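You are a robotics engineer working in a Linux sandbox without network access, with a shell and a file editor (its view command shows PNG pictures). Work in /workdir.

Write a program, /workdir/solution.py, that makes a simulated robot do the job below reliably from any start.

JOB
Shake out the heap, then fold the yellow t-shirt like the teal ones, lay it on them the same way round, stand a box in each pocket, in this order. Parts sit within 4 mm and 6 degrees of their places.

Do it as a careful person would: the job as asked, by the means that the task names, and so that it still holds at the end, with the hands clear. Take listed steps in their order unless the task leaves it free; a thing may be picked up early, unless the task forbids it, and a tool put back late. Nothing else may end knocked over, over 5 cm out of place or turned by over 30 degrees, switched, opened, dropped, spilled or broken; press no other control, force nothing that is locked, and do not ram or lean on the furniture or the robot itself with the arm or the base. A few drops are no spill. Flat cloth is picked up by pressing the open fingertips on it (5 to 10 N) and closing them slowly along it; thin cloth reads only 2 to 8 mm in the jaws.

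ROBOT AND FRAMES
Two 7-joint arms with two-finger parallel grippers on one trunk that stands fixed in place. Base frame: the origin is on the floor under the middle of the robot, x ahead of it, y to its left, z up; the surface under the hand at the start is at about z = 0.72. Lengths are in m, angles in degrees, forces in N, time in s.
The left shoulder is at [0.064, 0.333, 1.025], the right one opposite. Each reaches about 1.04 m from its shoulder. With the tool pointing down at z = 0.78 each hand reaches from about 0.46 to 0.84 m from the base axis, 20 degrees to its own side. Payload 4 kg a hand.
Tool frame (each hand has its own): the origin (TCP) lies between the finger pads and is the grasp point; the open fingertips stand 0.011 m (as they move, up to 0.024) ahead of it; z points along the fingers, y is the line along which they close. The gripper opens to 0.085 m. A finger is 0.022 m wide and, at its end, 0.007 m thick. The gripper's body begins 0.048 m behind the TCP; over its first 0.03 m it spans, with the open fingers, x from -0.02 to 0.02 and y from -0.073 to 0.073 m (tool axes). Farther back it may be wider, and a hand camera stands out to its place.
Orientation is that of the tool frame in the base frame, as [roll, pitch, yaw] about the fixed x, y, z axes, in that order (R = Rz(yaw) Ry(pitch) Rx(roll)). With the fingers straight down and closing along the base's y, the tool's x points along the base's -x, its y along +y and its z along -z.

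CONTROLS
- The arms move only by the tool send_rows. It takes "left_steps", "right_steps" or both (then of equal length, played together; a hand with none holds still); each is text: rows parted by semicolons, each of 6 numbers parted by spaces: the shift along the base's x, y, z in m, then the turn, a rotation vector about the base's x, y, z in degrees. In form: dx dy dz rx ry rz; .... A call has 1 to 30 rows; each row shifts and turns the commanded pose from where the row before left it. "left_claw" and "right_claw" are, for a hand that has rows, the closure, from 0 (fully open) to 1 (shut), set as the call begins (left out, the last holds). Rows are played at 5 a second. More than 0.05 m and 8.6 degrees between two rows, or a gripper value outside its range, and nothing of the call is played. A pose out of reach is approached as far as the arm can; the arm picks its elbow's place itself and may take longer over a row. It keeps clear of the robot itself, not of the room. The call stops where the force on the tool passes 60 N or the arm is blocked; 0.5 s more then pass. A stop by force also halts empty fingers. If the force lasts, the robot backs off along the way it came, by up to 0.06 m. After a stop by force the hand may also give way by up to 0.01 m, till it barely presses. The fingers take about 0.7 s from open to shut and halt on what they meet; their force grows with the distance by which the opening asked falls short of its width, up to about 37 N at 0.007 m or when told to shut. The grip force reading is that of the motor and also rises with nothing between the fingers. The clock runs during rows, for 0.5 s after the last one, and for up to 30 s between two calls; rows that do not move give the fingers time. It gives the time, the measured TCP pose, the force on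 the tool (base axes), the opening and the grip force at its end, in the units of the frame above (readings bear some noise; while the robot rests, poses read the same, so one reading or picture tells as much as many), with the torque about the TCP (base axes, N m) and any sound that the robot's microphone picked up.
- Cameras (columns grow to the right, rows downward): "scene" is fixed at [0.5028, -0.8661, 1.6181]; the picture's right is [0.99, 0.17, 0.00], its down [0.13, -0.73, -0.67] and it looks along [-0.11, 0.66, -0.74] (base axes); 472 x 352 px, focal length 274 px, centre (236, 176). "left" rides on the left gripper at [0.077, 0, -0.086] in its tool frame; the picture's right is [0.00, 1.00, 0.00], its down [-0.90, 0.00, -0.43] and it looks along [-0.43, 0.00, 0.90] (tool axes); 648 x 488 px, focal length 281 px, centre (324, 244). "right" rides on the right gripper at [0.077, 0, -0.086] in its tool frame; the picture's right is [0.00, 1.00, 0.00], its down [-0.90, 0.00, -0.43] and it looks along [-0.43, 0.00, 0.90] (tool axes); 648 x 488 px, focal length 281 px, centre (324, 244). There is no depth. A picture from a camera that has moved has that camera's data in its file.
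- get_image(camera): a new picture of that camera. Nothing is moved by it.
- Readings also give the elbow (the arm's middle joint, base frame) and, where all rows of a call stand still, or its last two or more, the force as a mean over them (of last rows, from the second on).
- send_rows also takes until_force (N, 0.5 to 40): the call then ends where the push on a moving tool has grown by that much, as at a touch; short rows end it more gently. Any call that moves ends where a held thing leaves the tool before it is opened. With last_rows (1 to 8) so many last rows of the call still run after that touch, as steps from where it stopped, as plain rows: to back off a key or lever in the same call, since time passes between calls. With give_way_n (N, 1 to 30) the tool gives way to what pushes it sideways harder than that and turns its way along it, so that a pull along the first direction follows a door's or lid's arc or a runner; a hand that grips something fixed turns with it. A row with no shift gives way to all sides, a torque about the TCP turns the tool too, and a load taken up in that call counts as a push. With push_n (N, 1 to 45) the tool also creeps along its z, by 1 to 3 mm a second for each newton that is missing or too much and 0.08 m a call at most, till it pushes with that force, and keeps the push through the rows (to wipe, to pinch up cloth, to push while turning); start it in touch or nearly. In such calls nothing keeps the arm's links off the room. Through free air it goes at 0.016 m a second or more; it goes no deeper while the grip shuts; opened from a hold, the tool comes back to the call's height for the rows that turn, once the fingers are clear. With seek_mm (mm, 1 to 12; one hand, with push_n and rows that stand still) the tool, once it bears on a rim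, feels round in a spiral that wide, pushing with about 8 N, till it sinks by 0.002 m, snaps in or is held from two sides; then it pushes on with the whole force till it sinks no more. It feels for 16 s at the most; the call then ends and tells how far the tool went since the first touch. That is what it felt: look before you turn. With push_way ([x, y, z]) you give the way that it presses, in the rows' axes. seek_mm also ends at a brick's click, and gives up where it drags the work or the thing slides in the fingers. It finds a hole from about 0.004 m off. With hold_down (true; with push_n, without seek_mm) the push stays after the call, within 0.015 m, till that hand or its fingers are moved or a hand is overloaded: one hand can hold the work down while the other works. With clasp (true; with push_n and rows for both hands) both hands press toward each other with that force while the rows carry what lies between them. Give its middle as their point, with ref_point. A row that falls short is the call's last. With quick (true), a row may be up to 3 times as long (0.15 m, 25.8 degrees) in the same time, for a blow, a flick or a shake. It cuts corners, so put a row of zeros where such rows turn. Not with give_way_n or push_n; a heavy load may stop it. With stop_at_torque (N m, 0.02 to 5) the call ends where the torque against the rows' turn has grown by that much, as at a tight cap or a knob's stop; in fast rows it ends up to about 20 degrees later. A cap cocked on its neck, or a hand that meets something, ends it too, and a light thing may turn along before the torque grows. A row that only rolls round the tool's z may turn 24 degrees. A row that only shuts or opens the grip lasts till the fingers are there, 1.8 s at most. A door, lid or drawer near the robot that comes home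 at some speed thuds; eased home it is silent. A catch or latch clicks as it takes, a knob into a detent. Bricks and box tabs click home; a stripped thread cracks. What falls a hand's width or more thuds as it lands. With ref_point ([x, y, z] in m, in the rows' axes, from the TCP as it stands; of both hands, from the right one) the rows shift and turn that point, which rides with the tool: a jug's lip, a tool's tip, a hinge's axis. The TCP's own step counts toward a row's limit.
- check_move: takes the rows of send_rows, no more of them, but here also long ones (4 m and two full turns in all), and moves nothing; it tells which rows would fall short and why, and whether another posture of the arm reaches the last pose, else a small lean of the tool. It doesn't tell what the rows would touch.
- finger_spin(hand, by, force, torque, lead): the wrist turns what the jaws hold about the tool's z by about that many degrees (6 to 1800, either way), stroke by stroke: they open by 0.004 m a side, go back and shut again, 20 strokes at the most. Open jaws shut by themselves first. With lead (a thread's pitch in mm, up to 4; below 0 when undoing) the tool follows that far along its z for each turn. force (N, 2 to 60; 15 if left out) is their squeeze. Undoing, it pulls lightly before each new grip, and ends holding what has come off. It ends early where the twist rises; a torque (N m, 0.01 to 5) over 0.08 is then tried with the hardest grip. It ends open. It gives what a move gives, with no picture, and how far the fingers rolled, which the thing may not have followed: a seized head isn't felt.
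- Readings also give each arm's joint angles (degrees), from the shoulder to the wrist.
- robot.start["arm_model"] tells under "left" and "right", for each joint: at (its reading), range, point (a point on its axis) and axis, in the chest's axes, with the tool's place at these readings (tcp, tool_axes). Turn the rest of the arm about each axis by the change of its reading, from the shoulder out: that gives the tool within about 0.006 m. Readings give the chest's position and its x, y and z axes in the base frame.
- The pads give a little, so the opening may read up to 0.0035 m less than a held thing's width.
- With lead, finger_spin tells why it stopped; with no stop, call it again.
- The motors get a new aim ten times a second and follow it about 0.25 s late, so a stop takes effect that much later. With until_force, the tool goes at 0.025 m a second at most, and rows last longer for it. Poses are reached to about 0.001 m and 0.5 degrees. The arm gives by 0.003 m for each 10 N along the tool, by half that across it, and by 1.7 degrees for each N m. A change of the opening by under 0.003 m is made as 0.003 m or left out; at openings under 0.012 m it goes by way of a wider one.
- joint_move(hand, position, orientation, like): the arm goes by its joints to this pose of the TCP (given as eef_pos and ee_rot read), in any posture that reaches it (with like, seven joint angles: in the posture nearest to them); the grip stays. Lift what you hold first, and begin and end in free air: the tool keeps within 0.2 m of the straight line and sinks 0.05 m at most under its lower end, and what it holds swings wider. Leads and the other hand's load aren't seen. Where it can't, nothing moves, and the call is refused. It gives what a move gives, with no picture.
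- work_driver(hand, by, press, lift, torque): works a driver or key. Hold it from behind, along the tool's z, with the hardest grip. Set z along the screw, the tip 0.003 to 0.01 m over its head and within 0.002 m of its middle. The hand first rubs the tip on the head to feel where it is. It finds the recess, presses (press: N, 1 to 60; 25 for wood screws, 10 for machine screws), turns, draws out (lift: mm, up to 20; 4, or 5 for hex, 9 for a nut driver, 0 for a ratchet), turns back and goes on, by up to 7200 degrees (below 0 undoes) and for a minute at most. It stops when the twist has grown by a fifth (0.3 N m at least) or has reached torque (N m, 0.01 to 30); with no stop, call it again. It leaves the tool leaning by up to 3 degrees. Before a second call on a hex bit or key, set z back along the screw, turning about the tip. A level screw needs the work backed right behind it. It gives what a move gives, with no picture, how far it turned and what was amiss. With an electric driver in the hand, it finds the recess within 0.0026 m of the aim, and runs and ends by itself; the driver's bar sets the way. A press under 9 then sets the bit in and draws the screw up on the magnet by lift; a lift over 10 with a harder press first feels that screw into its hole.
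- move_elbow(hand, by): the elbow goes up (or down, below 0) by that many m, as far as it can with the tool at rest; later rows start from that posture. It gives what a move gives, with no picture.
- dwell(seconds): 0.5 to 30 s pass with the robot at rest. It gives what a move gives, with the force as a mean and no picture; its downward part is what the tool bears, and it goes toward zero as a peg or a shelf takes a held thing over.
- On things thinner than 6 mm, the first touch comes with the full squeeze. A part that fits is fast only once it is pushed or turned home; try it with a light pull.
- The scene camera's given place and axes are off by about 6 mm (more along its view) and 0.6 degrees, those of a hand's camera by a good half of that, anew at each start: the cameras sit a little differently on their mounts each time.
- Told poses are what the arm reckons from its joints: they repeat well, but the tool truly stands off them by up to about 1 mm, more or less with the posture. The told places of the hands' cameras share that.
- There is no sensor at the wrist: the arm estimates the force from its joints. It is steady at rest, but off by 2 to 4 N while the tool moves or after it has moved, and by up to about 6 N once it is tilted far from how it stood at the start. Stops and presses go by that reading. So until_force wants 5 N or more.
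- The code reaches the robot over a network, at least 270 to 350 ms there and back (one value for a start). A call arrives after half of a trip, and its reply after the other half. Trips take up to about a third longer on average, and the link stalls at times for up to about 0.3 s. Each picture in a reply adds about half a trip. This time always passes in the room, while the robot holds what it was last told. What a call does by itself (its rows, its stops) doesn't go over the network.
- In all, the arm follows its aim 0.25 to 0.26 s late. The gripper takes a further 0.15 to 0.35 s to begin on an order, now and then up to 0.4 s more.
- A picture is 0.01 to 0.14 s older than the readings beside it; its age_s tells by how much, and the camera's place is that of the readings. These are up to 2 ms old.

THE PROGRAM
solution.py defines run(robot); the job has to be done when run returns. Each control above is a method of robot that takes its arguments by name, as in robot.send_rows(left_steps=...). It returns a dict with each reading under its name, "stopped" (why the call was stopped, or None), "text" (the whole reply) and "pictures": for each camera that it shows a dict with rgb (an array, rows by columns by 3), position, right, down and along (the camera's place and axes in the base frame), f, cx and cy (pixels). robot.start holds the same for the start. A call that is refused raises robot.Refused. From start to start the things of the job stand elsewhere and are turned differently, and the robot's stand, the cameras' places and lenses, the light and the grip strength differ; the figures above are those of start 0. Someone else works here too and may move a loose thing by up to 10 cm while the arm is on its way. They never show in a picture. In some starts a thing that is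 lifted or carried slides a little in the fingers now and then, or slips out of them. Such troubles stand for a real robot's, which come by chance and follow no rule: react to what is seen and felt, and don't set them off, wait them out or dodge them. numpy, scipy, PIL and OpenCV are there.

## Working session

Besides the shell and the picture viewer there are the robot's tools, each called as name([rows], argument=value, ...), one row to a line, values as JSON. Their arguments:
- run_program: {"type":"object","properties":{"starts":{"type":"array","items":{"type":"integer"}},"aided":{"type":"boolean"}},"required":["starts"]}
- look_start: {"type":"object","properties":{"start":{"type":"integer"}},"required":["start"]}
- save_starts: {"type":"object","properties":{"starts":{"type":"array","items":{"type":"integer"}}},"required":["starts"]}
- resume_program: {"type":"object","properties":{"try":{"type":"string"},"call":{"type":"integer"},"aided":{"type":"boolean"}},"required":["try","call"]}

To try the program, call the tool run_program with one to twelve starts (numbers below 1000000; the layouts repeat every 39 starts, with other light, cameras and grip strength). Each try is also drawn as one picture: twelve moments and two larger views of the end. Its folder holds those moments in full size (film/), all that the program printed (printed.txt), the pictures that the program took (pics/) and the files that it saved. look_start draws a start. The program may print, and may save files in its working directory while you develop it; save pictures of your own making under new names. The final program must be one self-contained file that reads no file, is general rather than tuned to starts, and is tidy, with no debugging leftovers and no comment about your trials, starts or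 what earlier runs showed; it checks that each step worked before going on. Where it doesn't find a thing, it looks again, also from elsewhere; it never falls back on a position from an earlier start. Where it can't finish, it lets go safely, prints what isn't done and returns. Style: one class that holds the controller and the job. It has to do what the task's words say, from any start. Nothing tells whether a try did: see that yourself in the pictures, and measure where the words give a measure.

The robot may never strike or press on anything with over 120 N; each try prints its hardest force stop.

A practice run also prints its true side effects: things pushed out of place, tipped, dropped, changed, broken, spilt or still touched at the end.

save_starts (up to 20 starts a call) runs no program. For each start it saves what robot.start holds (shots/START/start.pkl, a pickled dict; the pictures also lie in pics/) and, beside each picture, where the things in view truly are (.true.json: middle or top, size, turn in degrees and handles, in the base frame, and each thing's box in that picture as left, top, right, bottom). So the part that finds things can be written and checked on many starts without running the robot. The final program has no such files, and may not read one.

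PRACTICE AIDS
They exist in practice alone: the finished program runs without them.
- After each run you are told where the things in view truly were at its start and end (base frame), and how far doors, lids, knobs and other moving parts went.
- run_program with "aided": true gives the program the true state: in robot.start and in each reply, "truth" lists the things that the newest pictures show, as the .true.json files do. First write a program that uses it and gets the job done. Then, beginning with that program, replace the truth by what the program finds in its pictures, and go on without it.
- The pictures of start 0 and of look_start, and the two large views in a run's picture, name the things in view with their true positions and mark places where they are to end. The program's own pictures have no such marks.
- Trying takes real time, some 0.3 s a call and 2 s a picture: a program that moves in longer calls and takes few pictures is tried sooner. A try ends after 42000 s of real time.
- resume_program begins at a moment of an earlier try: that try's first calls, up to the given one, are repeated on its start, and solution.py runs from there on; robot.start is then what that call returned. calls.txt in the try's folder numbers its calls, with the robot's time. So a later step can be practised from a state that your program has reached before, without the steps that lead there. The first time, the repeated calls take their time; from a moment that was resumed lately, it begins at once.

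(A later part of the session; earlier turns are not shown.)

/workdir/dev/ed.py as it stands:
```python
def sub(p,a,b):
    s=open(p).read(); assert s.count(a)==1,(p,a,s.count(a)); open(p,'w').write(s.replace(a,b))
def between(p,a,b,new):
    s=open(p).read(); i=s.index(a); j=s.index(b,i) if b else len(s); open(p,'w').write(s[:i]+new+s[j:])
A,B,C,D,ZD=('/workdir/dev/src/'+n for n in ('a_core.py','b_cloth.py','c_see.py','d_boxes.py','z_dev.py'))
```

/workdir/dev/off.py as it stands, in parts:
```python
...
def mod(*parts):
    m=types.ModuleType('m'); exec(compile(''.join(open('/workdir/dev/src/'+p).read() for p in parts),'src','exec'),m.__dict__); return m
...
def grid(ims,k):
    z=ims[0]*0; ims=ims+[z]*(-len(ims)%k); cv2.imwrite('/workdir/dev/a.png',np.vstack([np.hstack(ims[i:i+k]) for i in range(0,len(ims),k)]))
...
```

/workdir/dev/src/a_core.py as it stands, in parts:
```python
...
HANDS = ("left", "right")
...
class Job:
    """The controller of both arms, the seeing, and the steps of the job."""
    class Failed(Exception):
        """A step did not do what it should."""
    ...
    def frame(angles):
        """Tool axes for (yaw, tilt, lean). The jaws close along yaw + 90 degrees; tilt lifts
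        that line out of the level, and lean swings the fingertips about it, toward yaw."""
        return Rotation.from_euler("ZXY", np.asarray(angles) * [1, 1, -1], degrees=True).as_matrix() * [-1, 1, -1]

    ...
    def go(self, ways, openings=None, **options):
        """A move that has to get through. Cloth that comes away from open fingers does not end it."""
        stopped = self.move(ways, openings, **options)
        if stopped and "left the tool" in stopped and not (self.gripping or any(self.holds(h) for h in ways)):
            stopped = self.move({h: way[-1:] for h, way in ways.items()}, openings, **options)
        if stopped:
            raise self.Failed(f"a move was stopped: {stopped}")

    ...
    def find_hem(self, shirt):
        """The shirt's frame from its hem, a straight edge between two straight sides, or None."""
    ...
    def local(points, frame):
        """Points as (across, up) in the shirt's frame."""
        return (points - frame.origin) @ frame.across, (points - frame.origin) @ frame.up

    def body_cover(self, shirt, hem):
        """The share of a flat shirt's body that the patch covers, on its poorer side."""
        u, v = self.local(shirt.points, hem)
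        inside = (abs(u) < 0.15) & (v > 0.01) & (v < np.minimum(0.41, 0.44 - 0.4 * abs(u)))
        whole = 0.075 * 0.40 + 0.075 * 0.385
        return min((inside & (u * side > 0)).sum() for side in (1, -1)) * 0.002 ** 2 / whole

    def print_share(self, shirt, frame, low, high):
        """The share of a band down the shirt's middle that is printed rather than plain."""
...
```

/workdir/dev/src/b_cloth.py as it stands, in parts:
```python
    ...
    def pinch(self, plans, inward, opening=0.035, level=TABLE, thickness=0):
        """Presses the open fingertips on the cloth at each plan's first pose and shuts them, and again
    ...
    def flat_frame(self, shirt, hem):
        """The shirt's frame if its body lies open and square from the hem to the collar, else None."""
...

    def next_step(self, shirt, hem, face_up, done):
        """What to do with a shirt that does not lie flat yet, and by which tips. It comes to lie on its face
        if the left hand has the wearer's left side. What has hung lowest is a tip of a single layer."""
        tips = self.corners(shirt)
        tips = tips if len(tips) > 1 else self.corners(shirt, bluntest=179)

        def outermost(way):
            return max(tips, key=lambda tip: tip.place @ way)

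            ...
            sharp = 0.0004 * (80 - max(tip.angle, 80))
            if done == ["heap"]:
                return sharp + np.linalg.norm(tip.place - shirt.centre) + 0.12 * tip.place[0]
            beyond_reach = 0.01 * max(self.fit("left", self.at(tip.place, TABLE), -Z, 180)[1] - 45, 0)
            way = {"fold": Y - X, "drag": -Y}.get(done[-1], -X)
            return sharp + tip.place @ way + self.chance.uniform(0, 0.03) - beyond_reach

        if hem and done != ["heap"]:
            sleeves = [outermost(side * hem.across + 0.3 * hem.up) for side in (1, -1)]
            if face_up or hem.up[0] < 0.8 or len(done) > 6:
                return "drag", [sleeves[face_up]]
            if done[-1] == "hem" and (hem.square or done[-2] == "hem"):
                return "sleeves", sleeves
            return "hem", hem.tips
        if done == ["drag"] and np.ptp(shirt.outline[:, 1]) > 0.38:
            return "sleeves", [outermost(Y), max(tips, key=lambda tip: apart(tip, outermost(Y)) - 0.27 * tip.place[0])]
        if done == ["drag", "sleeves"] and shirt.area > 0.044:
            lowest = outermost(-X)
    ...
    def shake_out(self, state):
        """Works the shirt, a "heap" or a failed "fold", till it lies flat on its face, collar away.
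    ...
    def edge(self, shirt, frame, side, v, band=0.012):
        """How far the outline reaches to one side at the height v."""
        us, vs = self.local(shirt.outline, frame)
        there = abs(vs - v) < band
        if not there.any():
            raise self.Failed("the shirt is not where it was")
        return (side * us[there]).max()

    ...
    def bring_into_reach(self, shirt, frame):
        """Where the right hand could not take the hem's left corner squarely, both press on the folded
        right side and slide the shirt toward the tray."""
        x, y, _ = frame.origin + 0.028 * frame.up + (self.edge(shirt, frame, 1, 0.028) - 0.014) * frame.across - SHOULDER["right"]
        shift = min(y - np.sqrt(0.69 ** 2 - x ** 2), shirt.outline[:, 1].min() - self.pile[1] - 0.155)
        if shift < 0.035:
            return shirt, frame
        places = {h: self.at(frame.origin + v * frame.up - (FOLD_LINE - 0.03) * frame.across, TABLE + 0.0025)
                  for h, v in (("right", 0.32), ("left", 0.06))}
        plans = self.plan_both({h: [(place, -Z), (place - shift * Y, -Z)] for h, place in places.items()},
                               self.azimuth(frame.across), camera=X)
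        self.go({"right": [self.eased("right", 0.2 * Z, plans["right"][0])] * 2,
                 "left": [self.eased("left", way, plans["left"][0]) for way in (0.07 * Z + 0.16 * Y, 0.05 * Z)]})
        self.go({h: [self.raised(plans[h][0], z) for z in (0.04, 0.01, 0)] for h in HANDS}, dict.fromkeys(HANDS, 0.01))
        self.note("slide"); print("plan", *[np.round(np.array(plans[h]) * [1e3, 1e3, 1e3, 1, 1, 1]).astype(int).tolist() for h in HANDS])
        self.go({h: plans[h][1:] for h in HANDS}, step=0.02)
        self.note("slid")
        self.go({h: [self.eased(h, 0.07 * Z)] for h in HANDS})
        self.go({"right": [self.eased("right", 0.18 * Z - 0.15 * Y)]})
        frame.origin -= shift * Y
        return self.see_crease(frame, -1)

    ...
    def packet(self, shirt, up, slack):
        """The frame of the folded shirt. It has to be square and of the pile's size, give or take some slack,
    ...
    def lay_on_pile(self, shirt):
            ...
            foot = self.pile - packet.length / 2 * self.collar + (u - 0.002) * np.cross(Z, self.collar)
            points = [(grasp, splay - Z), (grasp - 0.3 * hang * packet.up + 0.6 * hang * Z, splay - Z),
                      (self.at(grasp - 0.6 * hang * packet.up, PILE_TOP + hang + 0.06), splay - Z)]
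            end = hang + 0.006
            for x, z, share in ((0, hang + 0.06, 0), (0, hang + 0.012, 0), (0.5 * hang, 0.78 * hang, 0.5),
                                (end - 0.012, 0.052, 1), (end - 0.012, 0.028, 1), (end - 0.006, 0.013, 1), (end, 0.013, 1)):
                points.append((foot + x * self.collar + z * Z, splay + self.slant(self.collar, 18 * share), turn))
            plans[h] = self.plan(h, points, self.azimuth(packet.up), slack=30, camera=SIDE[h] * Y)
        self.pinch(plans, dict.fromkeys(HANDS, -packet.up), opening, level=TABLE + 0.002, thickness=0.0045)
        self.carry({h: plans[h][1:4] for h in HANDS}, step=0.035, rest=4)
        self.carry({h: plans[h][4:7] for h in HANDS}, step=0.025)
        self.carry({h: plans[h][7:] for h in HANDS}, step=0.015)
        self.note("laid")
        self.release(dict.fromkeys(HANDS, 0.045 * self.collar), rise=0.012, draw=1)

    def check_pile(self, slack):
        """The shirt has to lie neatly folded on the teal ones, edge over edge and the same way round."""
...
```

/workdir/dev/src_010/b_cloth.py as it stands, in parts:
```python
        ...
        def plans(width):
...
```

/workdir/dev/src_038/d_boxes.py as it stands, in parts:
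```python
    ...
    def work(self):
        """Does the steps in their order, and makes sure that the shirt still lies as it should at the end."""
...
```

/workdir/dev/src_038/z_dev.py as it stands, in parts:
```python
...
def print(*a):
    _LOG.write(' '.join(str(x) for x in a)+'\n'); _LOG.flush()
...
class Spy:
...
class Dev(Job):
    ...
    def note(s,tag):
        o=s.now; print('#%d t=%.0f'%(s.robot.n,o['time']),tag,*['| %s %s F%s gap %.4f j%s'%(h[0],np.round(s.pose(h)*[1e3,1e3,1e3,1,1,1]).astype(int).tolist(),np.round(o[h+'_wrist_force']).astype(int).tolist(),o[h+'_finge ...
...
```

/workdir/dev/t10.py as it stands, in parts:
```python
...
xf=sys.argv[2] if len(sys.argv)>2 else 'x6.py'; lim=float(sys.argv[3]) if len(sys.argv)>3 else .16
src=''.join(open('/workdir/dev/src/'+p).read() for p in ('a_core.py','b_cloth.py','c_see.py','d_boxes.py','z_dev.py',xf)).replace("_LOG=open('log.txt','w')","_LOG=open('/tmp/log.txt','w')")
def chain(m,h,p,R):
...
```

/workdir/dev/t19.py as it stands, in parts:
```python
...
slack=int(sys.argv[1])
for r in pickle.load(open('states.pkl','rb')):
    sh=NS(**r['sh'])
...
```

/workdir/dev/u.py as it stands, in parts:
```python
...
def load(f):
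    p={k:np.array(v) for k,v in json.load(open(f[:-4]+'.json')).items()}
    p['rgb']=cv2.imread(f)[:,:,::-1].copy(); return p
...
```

```bash
cd /workdir/dev; cat > e4.py <<'E'
from ed import *
sub(B,'for z in (0.04, 0.01, 0)] for h in HANDS}, dict.fromkeys(HANDS, 0.01))','for z in (0.04, 0.01, 0)] for h in HANDS}, dict.fromkeys(HANDS, 0))')
between(B,'        self.note("slide");','        self.go({h: plans[h][1:]','        self.note("slide")\n')
sub(B,'''        self.pinch(plans, dict.fromkeys(HANDS, -packet.up), opening,''','''        pushed_on = 0.0007 * (abs(plans["left"][-1][4]) - 17)      # by fingers that point ahead, as they leave
        for pose in plans["left"][3:] + plans["right"][3:]:
            pose[:3] -= pushed_on * self.collar
        self.pinch(plans, dict.fromkeys(HANDS, -packet.up), opening,''')
E
python3 e4.py; cat > src/x12.py <<'E'
def run(robot):
    j=Dev(Spy(robot)); j.v=dict(turns=8,rounds=1); print('real',time.time())
    def check(slack):
        Job.check_pile(j,slack); print('real',time.time()); raise j.Failed('FORCED redo')
    def shake(state):
        r=Job.shake_out(j,state)
        if state=='fold': print('FLAT AGAIN'); raise j.Failed('enough')
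        return r
    j.check_pile=check; j.shake_out=shake; j.work(); j.note('end'); print('real',time.time())
E
cat > t20.py <<'E'
from off import *
import pickle,collections
m=mod('a_core.py','b_cloth.py'); J=m.Job(NS(start={})); J.note=lambda *a:0; ims=[]; N={'d':'drag','e':'sleeves','h':'hem','f':'failed'}; C=collections.Counter()
for r in pickle.load(open('states.pkl','rb')):
    sh=NS(**r['sh']); ops=[N[o[0]] for o in r['ops'] if o[0] in N]; J.pile=np.array([r['t'][0]+.056,r['t'][1],.766])
    done=ops[len(ops)-1-ops[::-1].index('drag'):] if 'drag' in ops else ['heap' if r['c']<40 else 'fold']
    hem=J.find_hem(sh); up=bool(hem and J.body_cover(sh,hem)>.88 and J.print_share(sh,hem,.15,.35)>.02)
    if hem and not up and done!=['heap'] and J.flat_frame(sh,hem): C['flat']+=1; continue
    step,tips=J.next_step(sh,hem,up,done); C[(done[-1],step)]+=1
    if done in(['heap'],['drag']) or done[-1]=='sleeves' and hem: continue
    im=r['im'].copy(); c=sh.centre; px=lambda q:(int(199-(q[1]-c[1]+.3)/.003),int(199-(q[0]-c[0]+.3)/.003))
    for t in tips: cv2.circle(im,px(t.place+.02*t.inward),4,(255,0,0),2)
    cv2.putText(im,f"{''.join(o[0] for o in done)}>{step}",(2,16),0,.6,(0,0,200),1); ims.append((done[-1]+step,cv2.resize(im,(140,140),interpolation=cv2.INTER_AREA)))
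print(C); grid([i for _,i in sorted(ims,key=lambda q:q[0])],13)
E
python3 t20.py; for s in 2 21; do python3 t10.py $s x6.py .135 > /tmp/t10_$s.txt 2>&1 & done; wait; cat /tmp/t10_{2,21}.txt | grep -v j2| cut -c1-200
```

```text
Counter({('drag', 'sleeves'): 89, ('sleeves', 'hem'): 77, ('heap', 'drag'): 52, 'flat': 50, ('sleeves', 'sleeves'): 21, ('sleeves', 'drag'): 12, ('fold', 'drag'): 12, ('drag', 'drag'): 11, ('hem', 'sleeves'): 7, ('hem', 'drag'): 7, ('failed', 'drag'): 2})
shift -0.152
shift -0.162
2
   [ 0.46 -0.08]
   diag hem lay_by_hem/hang/pinch row 29/30 clear 0.106 Lu Rf
   diag hem lay_by_hem/hang/pinch row 1/6 clear 0.112 Lu Rf
   diag hem lay_by_hem/hang/carry row 7/30 clear 0.093 Lu Rf
21
   [ 0.46 -0.58]
```

View /workdir/dev/a.png

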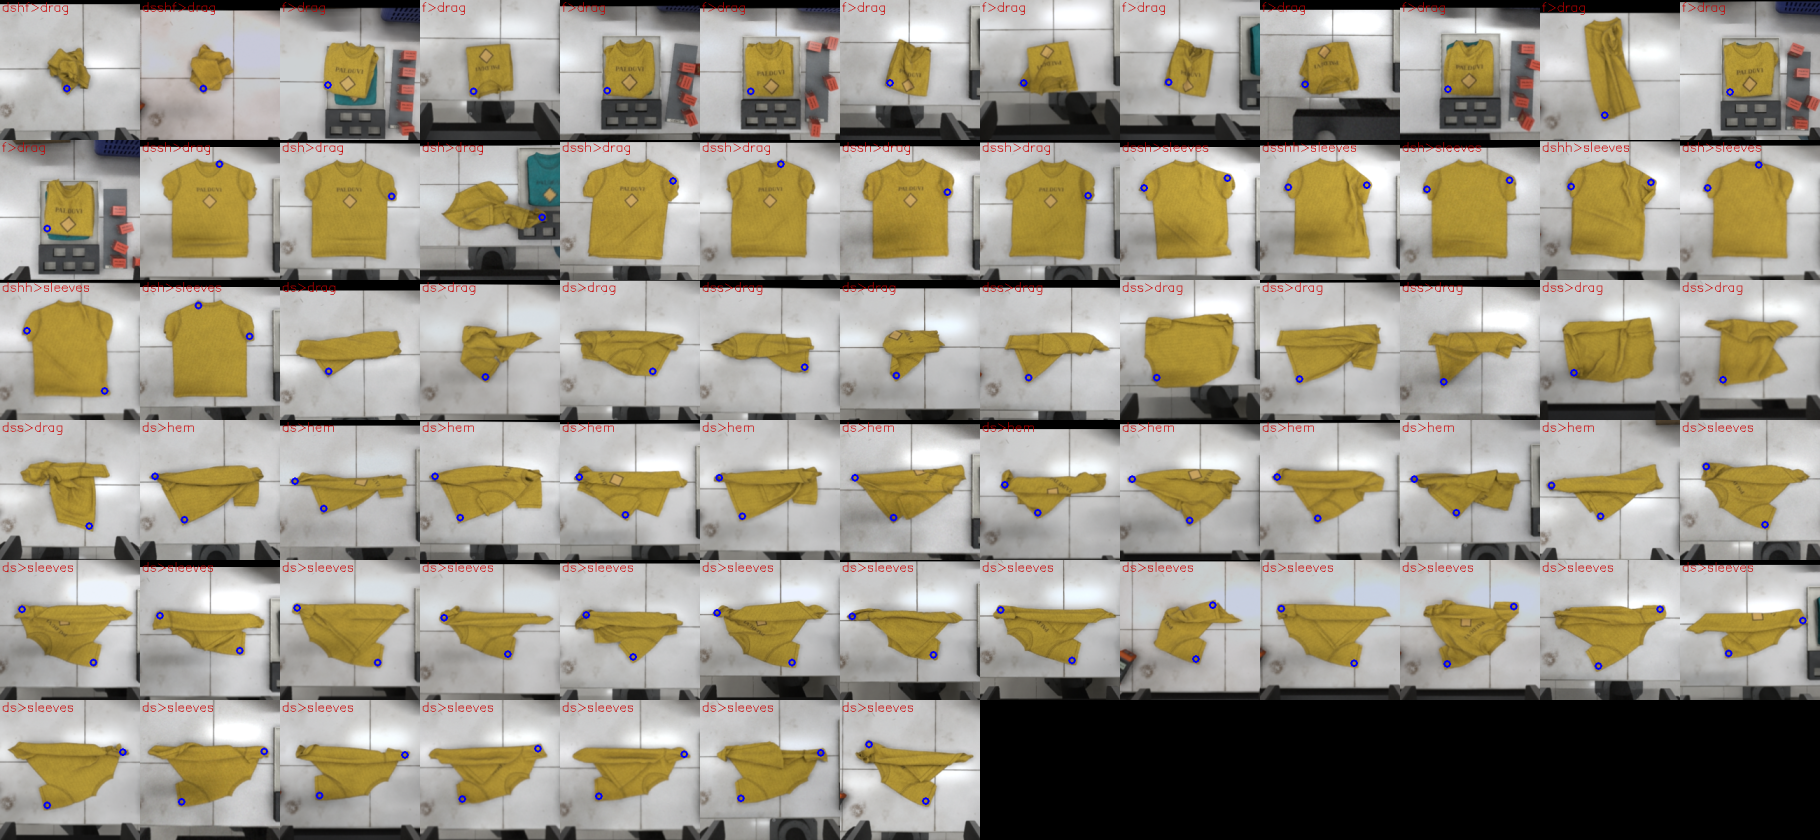

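```bash
cd /workdir/dev; cat > e5.py <<'E'
from ed import *
sub(B,'''            sleeves = [outermost(side * hem.across + 0.3 * hem.up) for side in (1, -1)]
''','''            sleeves = [self.sleeve(shirt, hem, side) for side in (1, -1)]
''')
sub(B,'    def next_step','''    def sleeve(self, shirt, frame, side):
        """The tip of the sleeve on one side."""
        us, vs = self.local(shirt.outline, frame)
        return SimpleNamespace(place=shirt.outline[np.argmax(side * us + 0.35 * vs - 9 * (vs < 0.22))], inward=-side * frame.across)

    def next_step''')
sub(B,'''        us, vs = self.local(shirt.outline, frame)
        sleeve = min(vs[np.argmax(side * us + 0.35 * vs - 9 * (vs < 0.22))] - 0.008, 0.35)
''','''        sleeve = min(self.local(self.sleeve(shirt, frame, side).place, frame)[1] - 0.008, 0.35)
''')
E
python3 e5.py; python3 t20.py; python3 -c "
import cv2; a=cv2.imread('a.png'); cv2.imwrite('a.png',a[140:420])"; python3 t10.py 11 x6.py .135 | grep -v j2 | cut -c1-150; ./mk.sh a_core.py b_cloth.py c_see.py d_boxes.py z_dev.py x12.py; cp -r src src_039
```

```text
Counter({('drag', 'sleeves'): 89, ('sleeves', 'hem'): 77, ('heap', 'drag'): 52, 'flat': 50, ('sleeves', 'sleeves'): 21, ('sleeves', 'drag'): 12, ('fold', 'drag'): 12, ('drag', 'drag'): 11, ('hem', 'sleeves'): 7, ('hem', 'drag'): 7, ('failed', 'drag'): 2})
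shift -0.075
shift -0.111
11
   [ 0.61 -0.23]
   diag hem lay_by_hem/hang/carry row 15/30 clear 0.118 Lf Rf
```

View /workdir/dev/a.png

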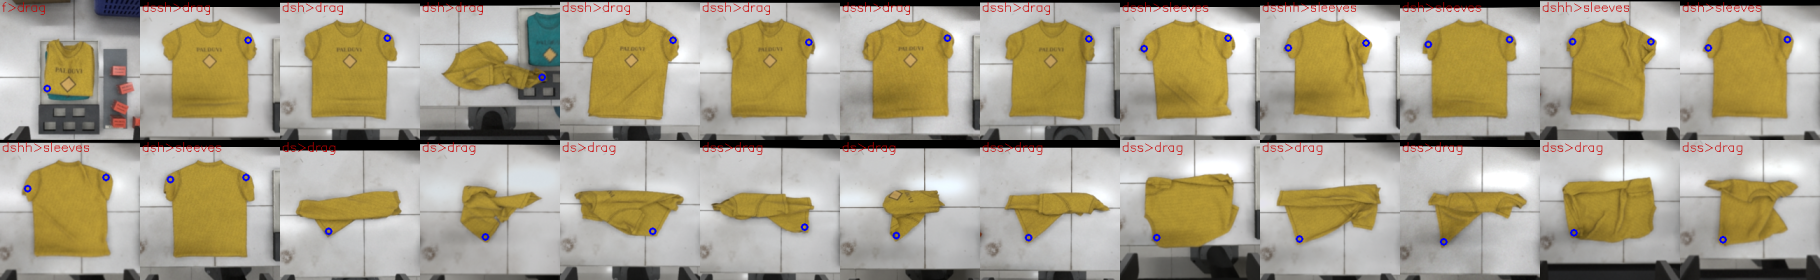

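```bash
cd /workdir/dev; cat > e6.py <<'E'
from ed import *
sub(B,'''    def sleeve(self, shirt, frame, side):
        """The tip of the sleeve on one side."""''','''    def sleeve(self, shirt, frame, side, upward=0):
        """The outermost point of the sleeve on one side, or one more toward its upper edge."""''')
sub(B,'side * us + 0.35 * vs - 9','side * us + upward * vs - 9')
sub(B,'self.sleeve(shirt, frame, side).place','self.sleeve(shirt, frame, side, 0.35).place')
E
python3 e6.py; python3 t20.py >/dev/null && ./mk.sh a_core.py b_cloth.py c_see.py d_boxes.py z_dev.py x12.py; rm -r src_039; cp -r src src_039; python3 -m pyflakes ../solution.py 2>/dev/null | head
```

```text
(no output)
```

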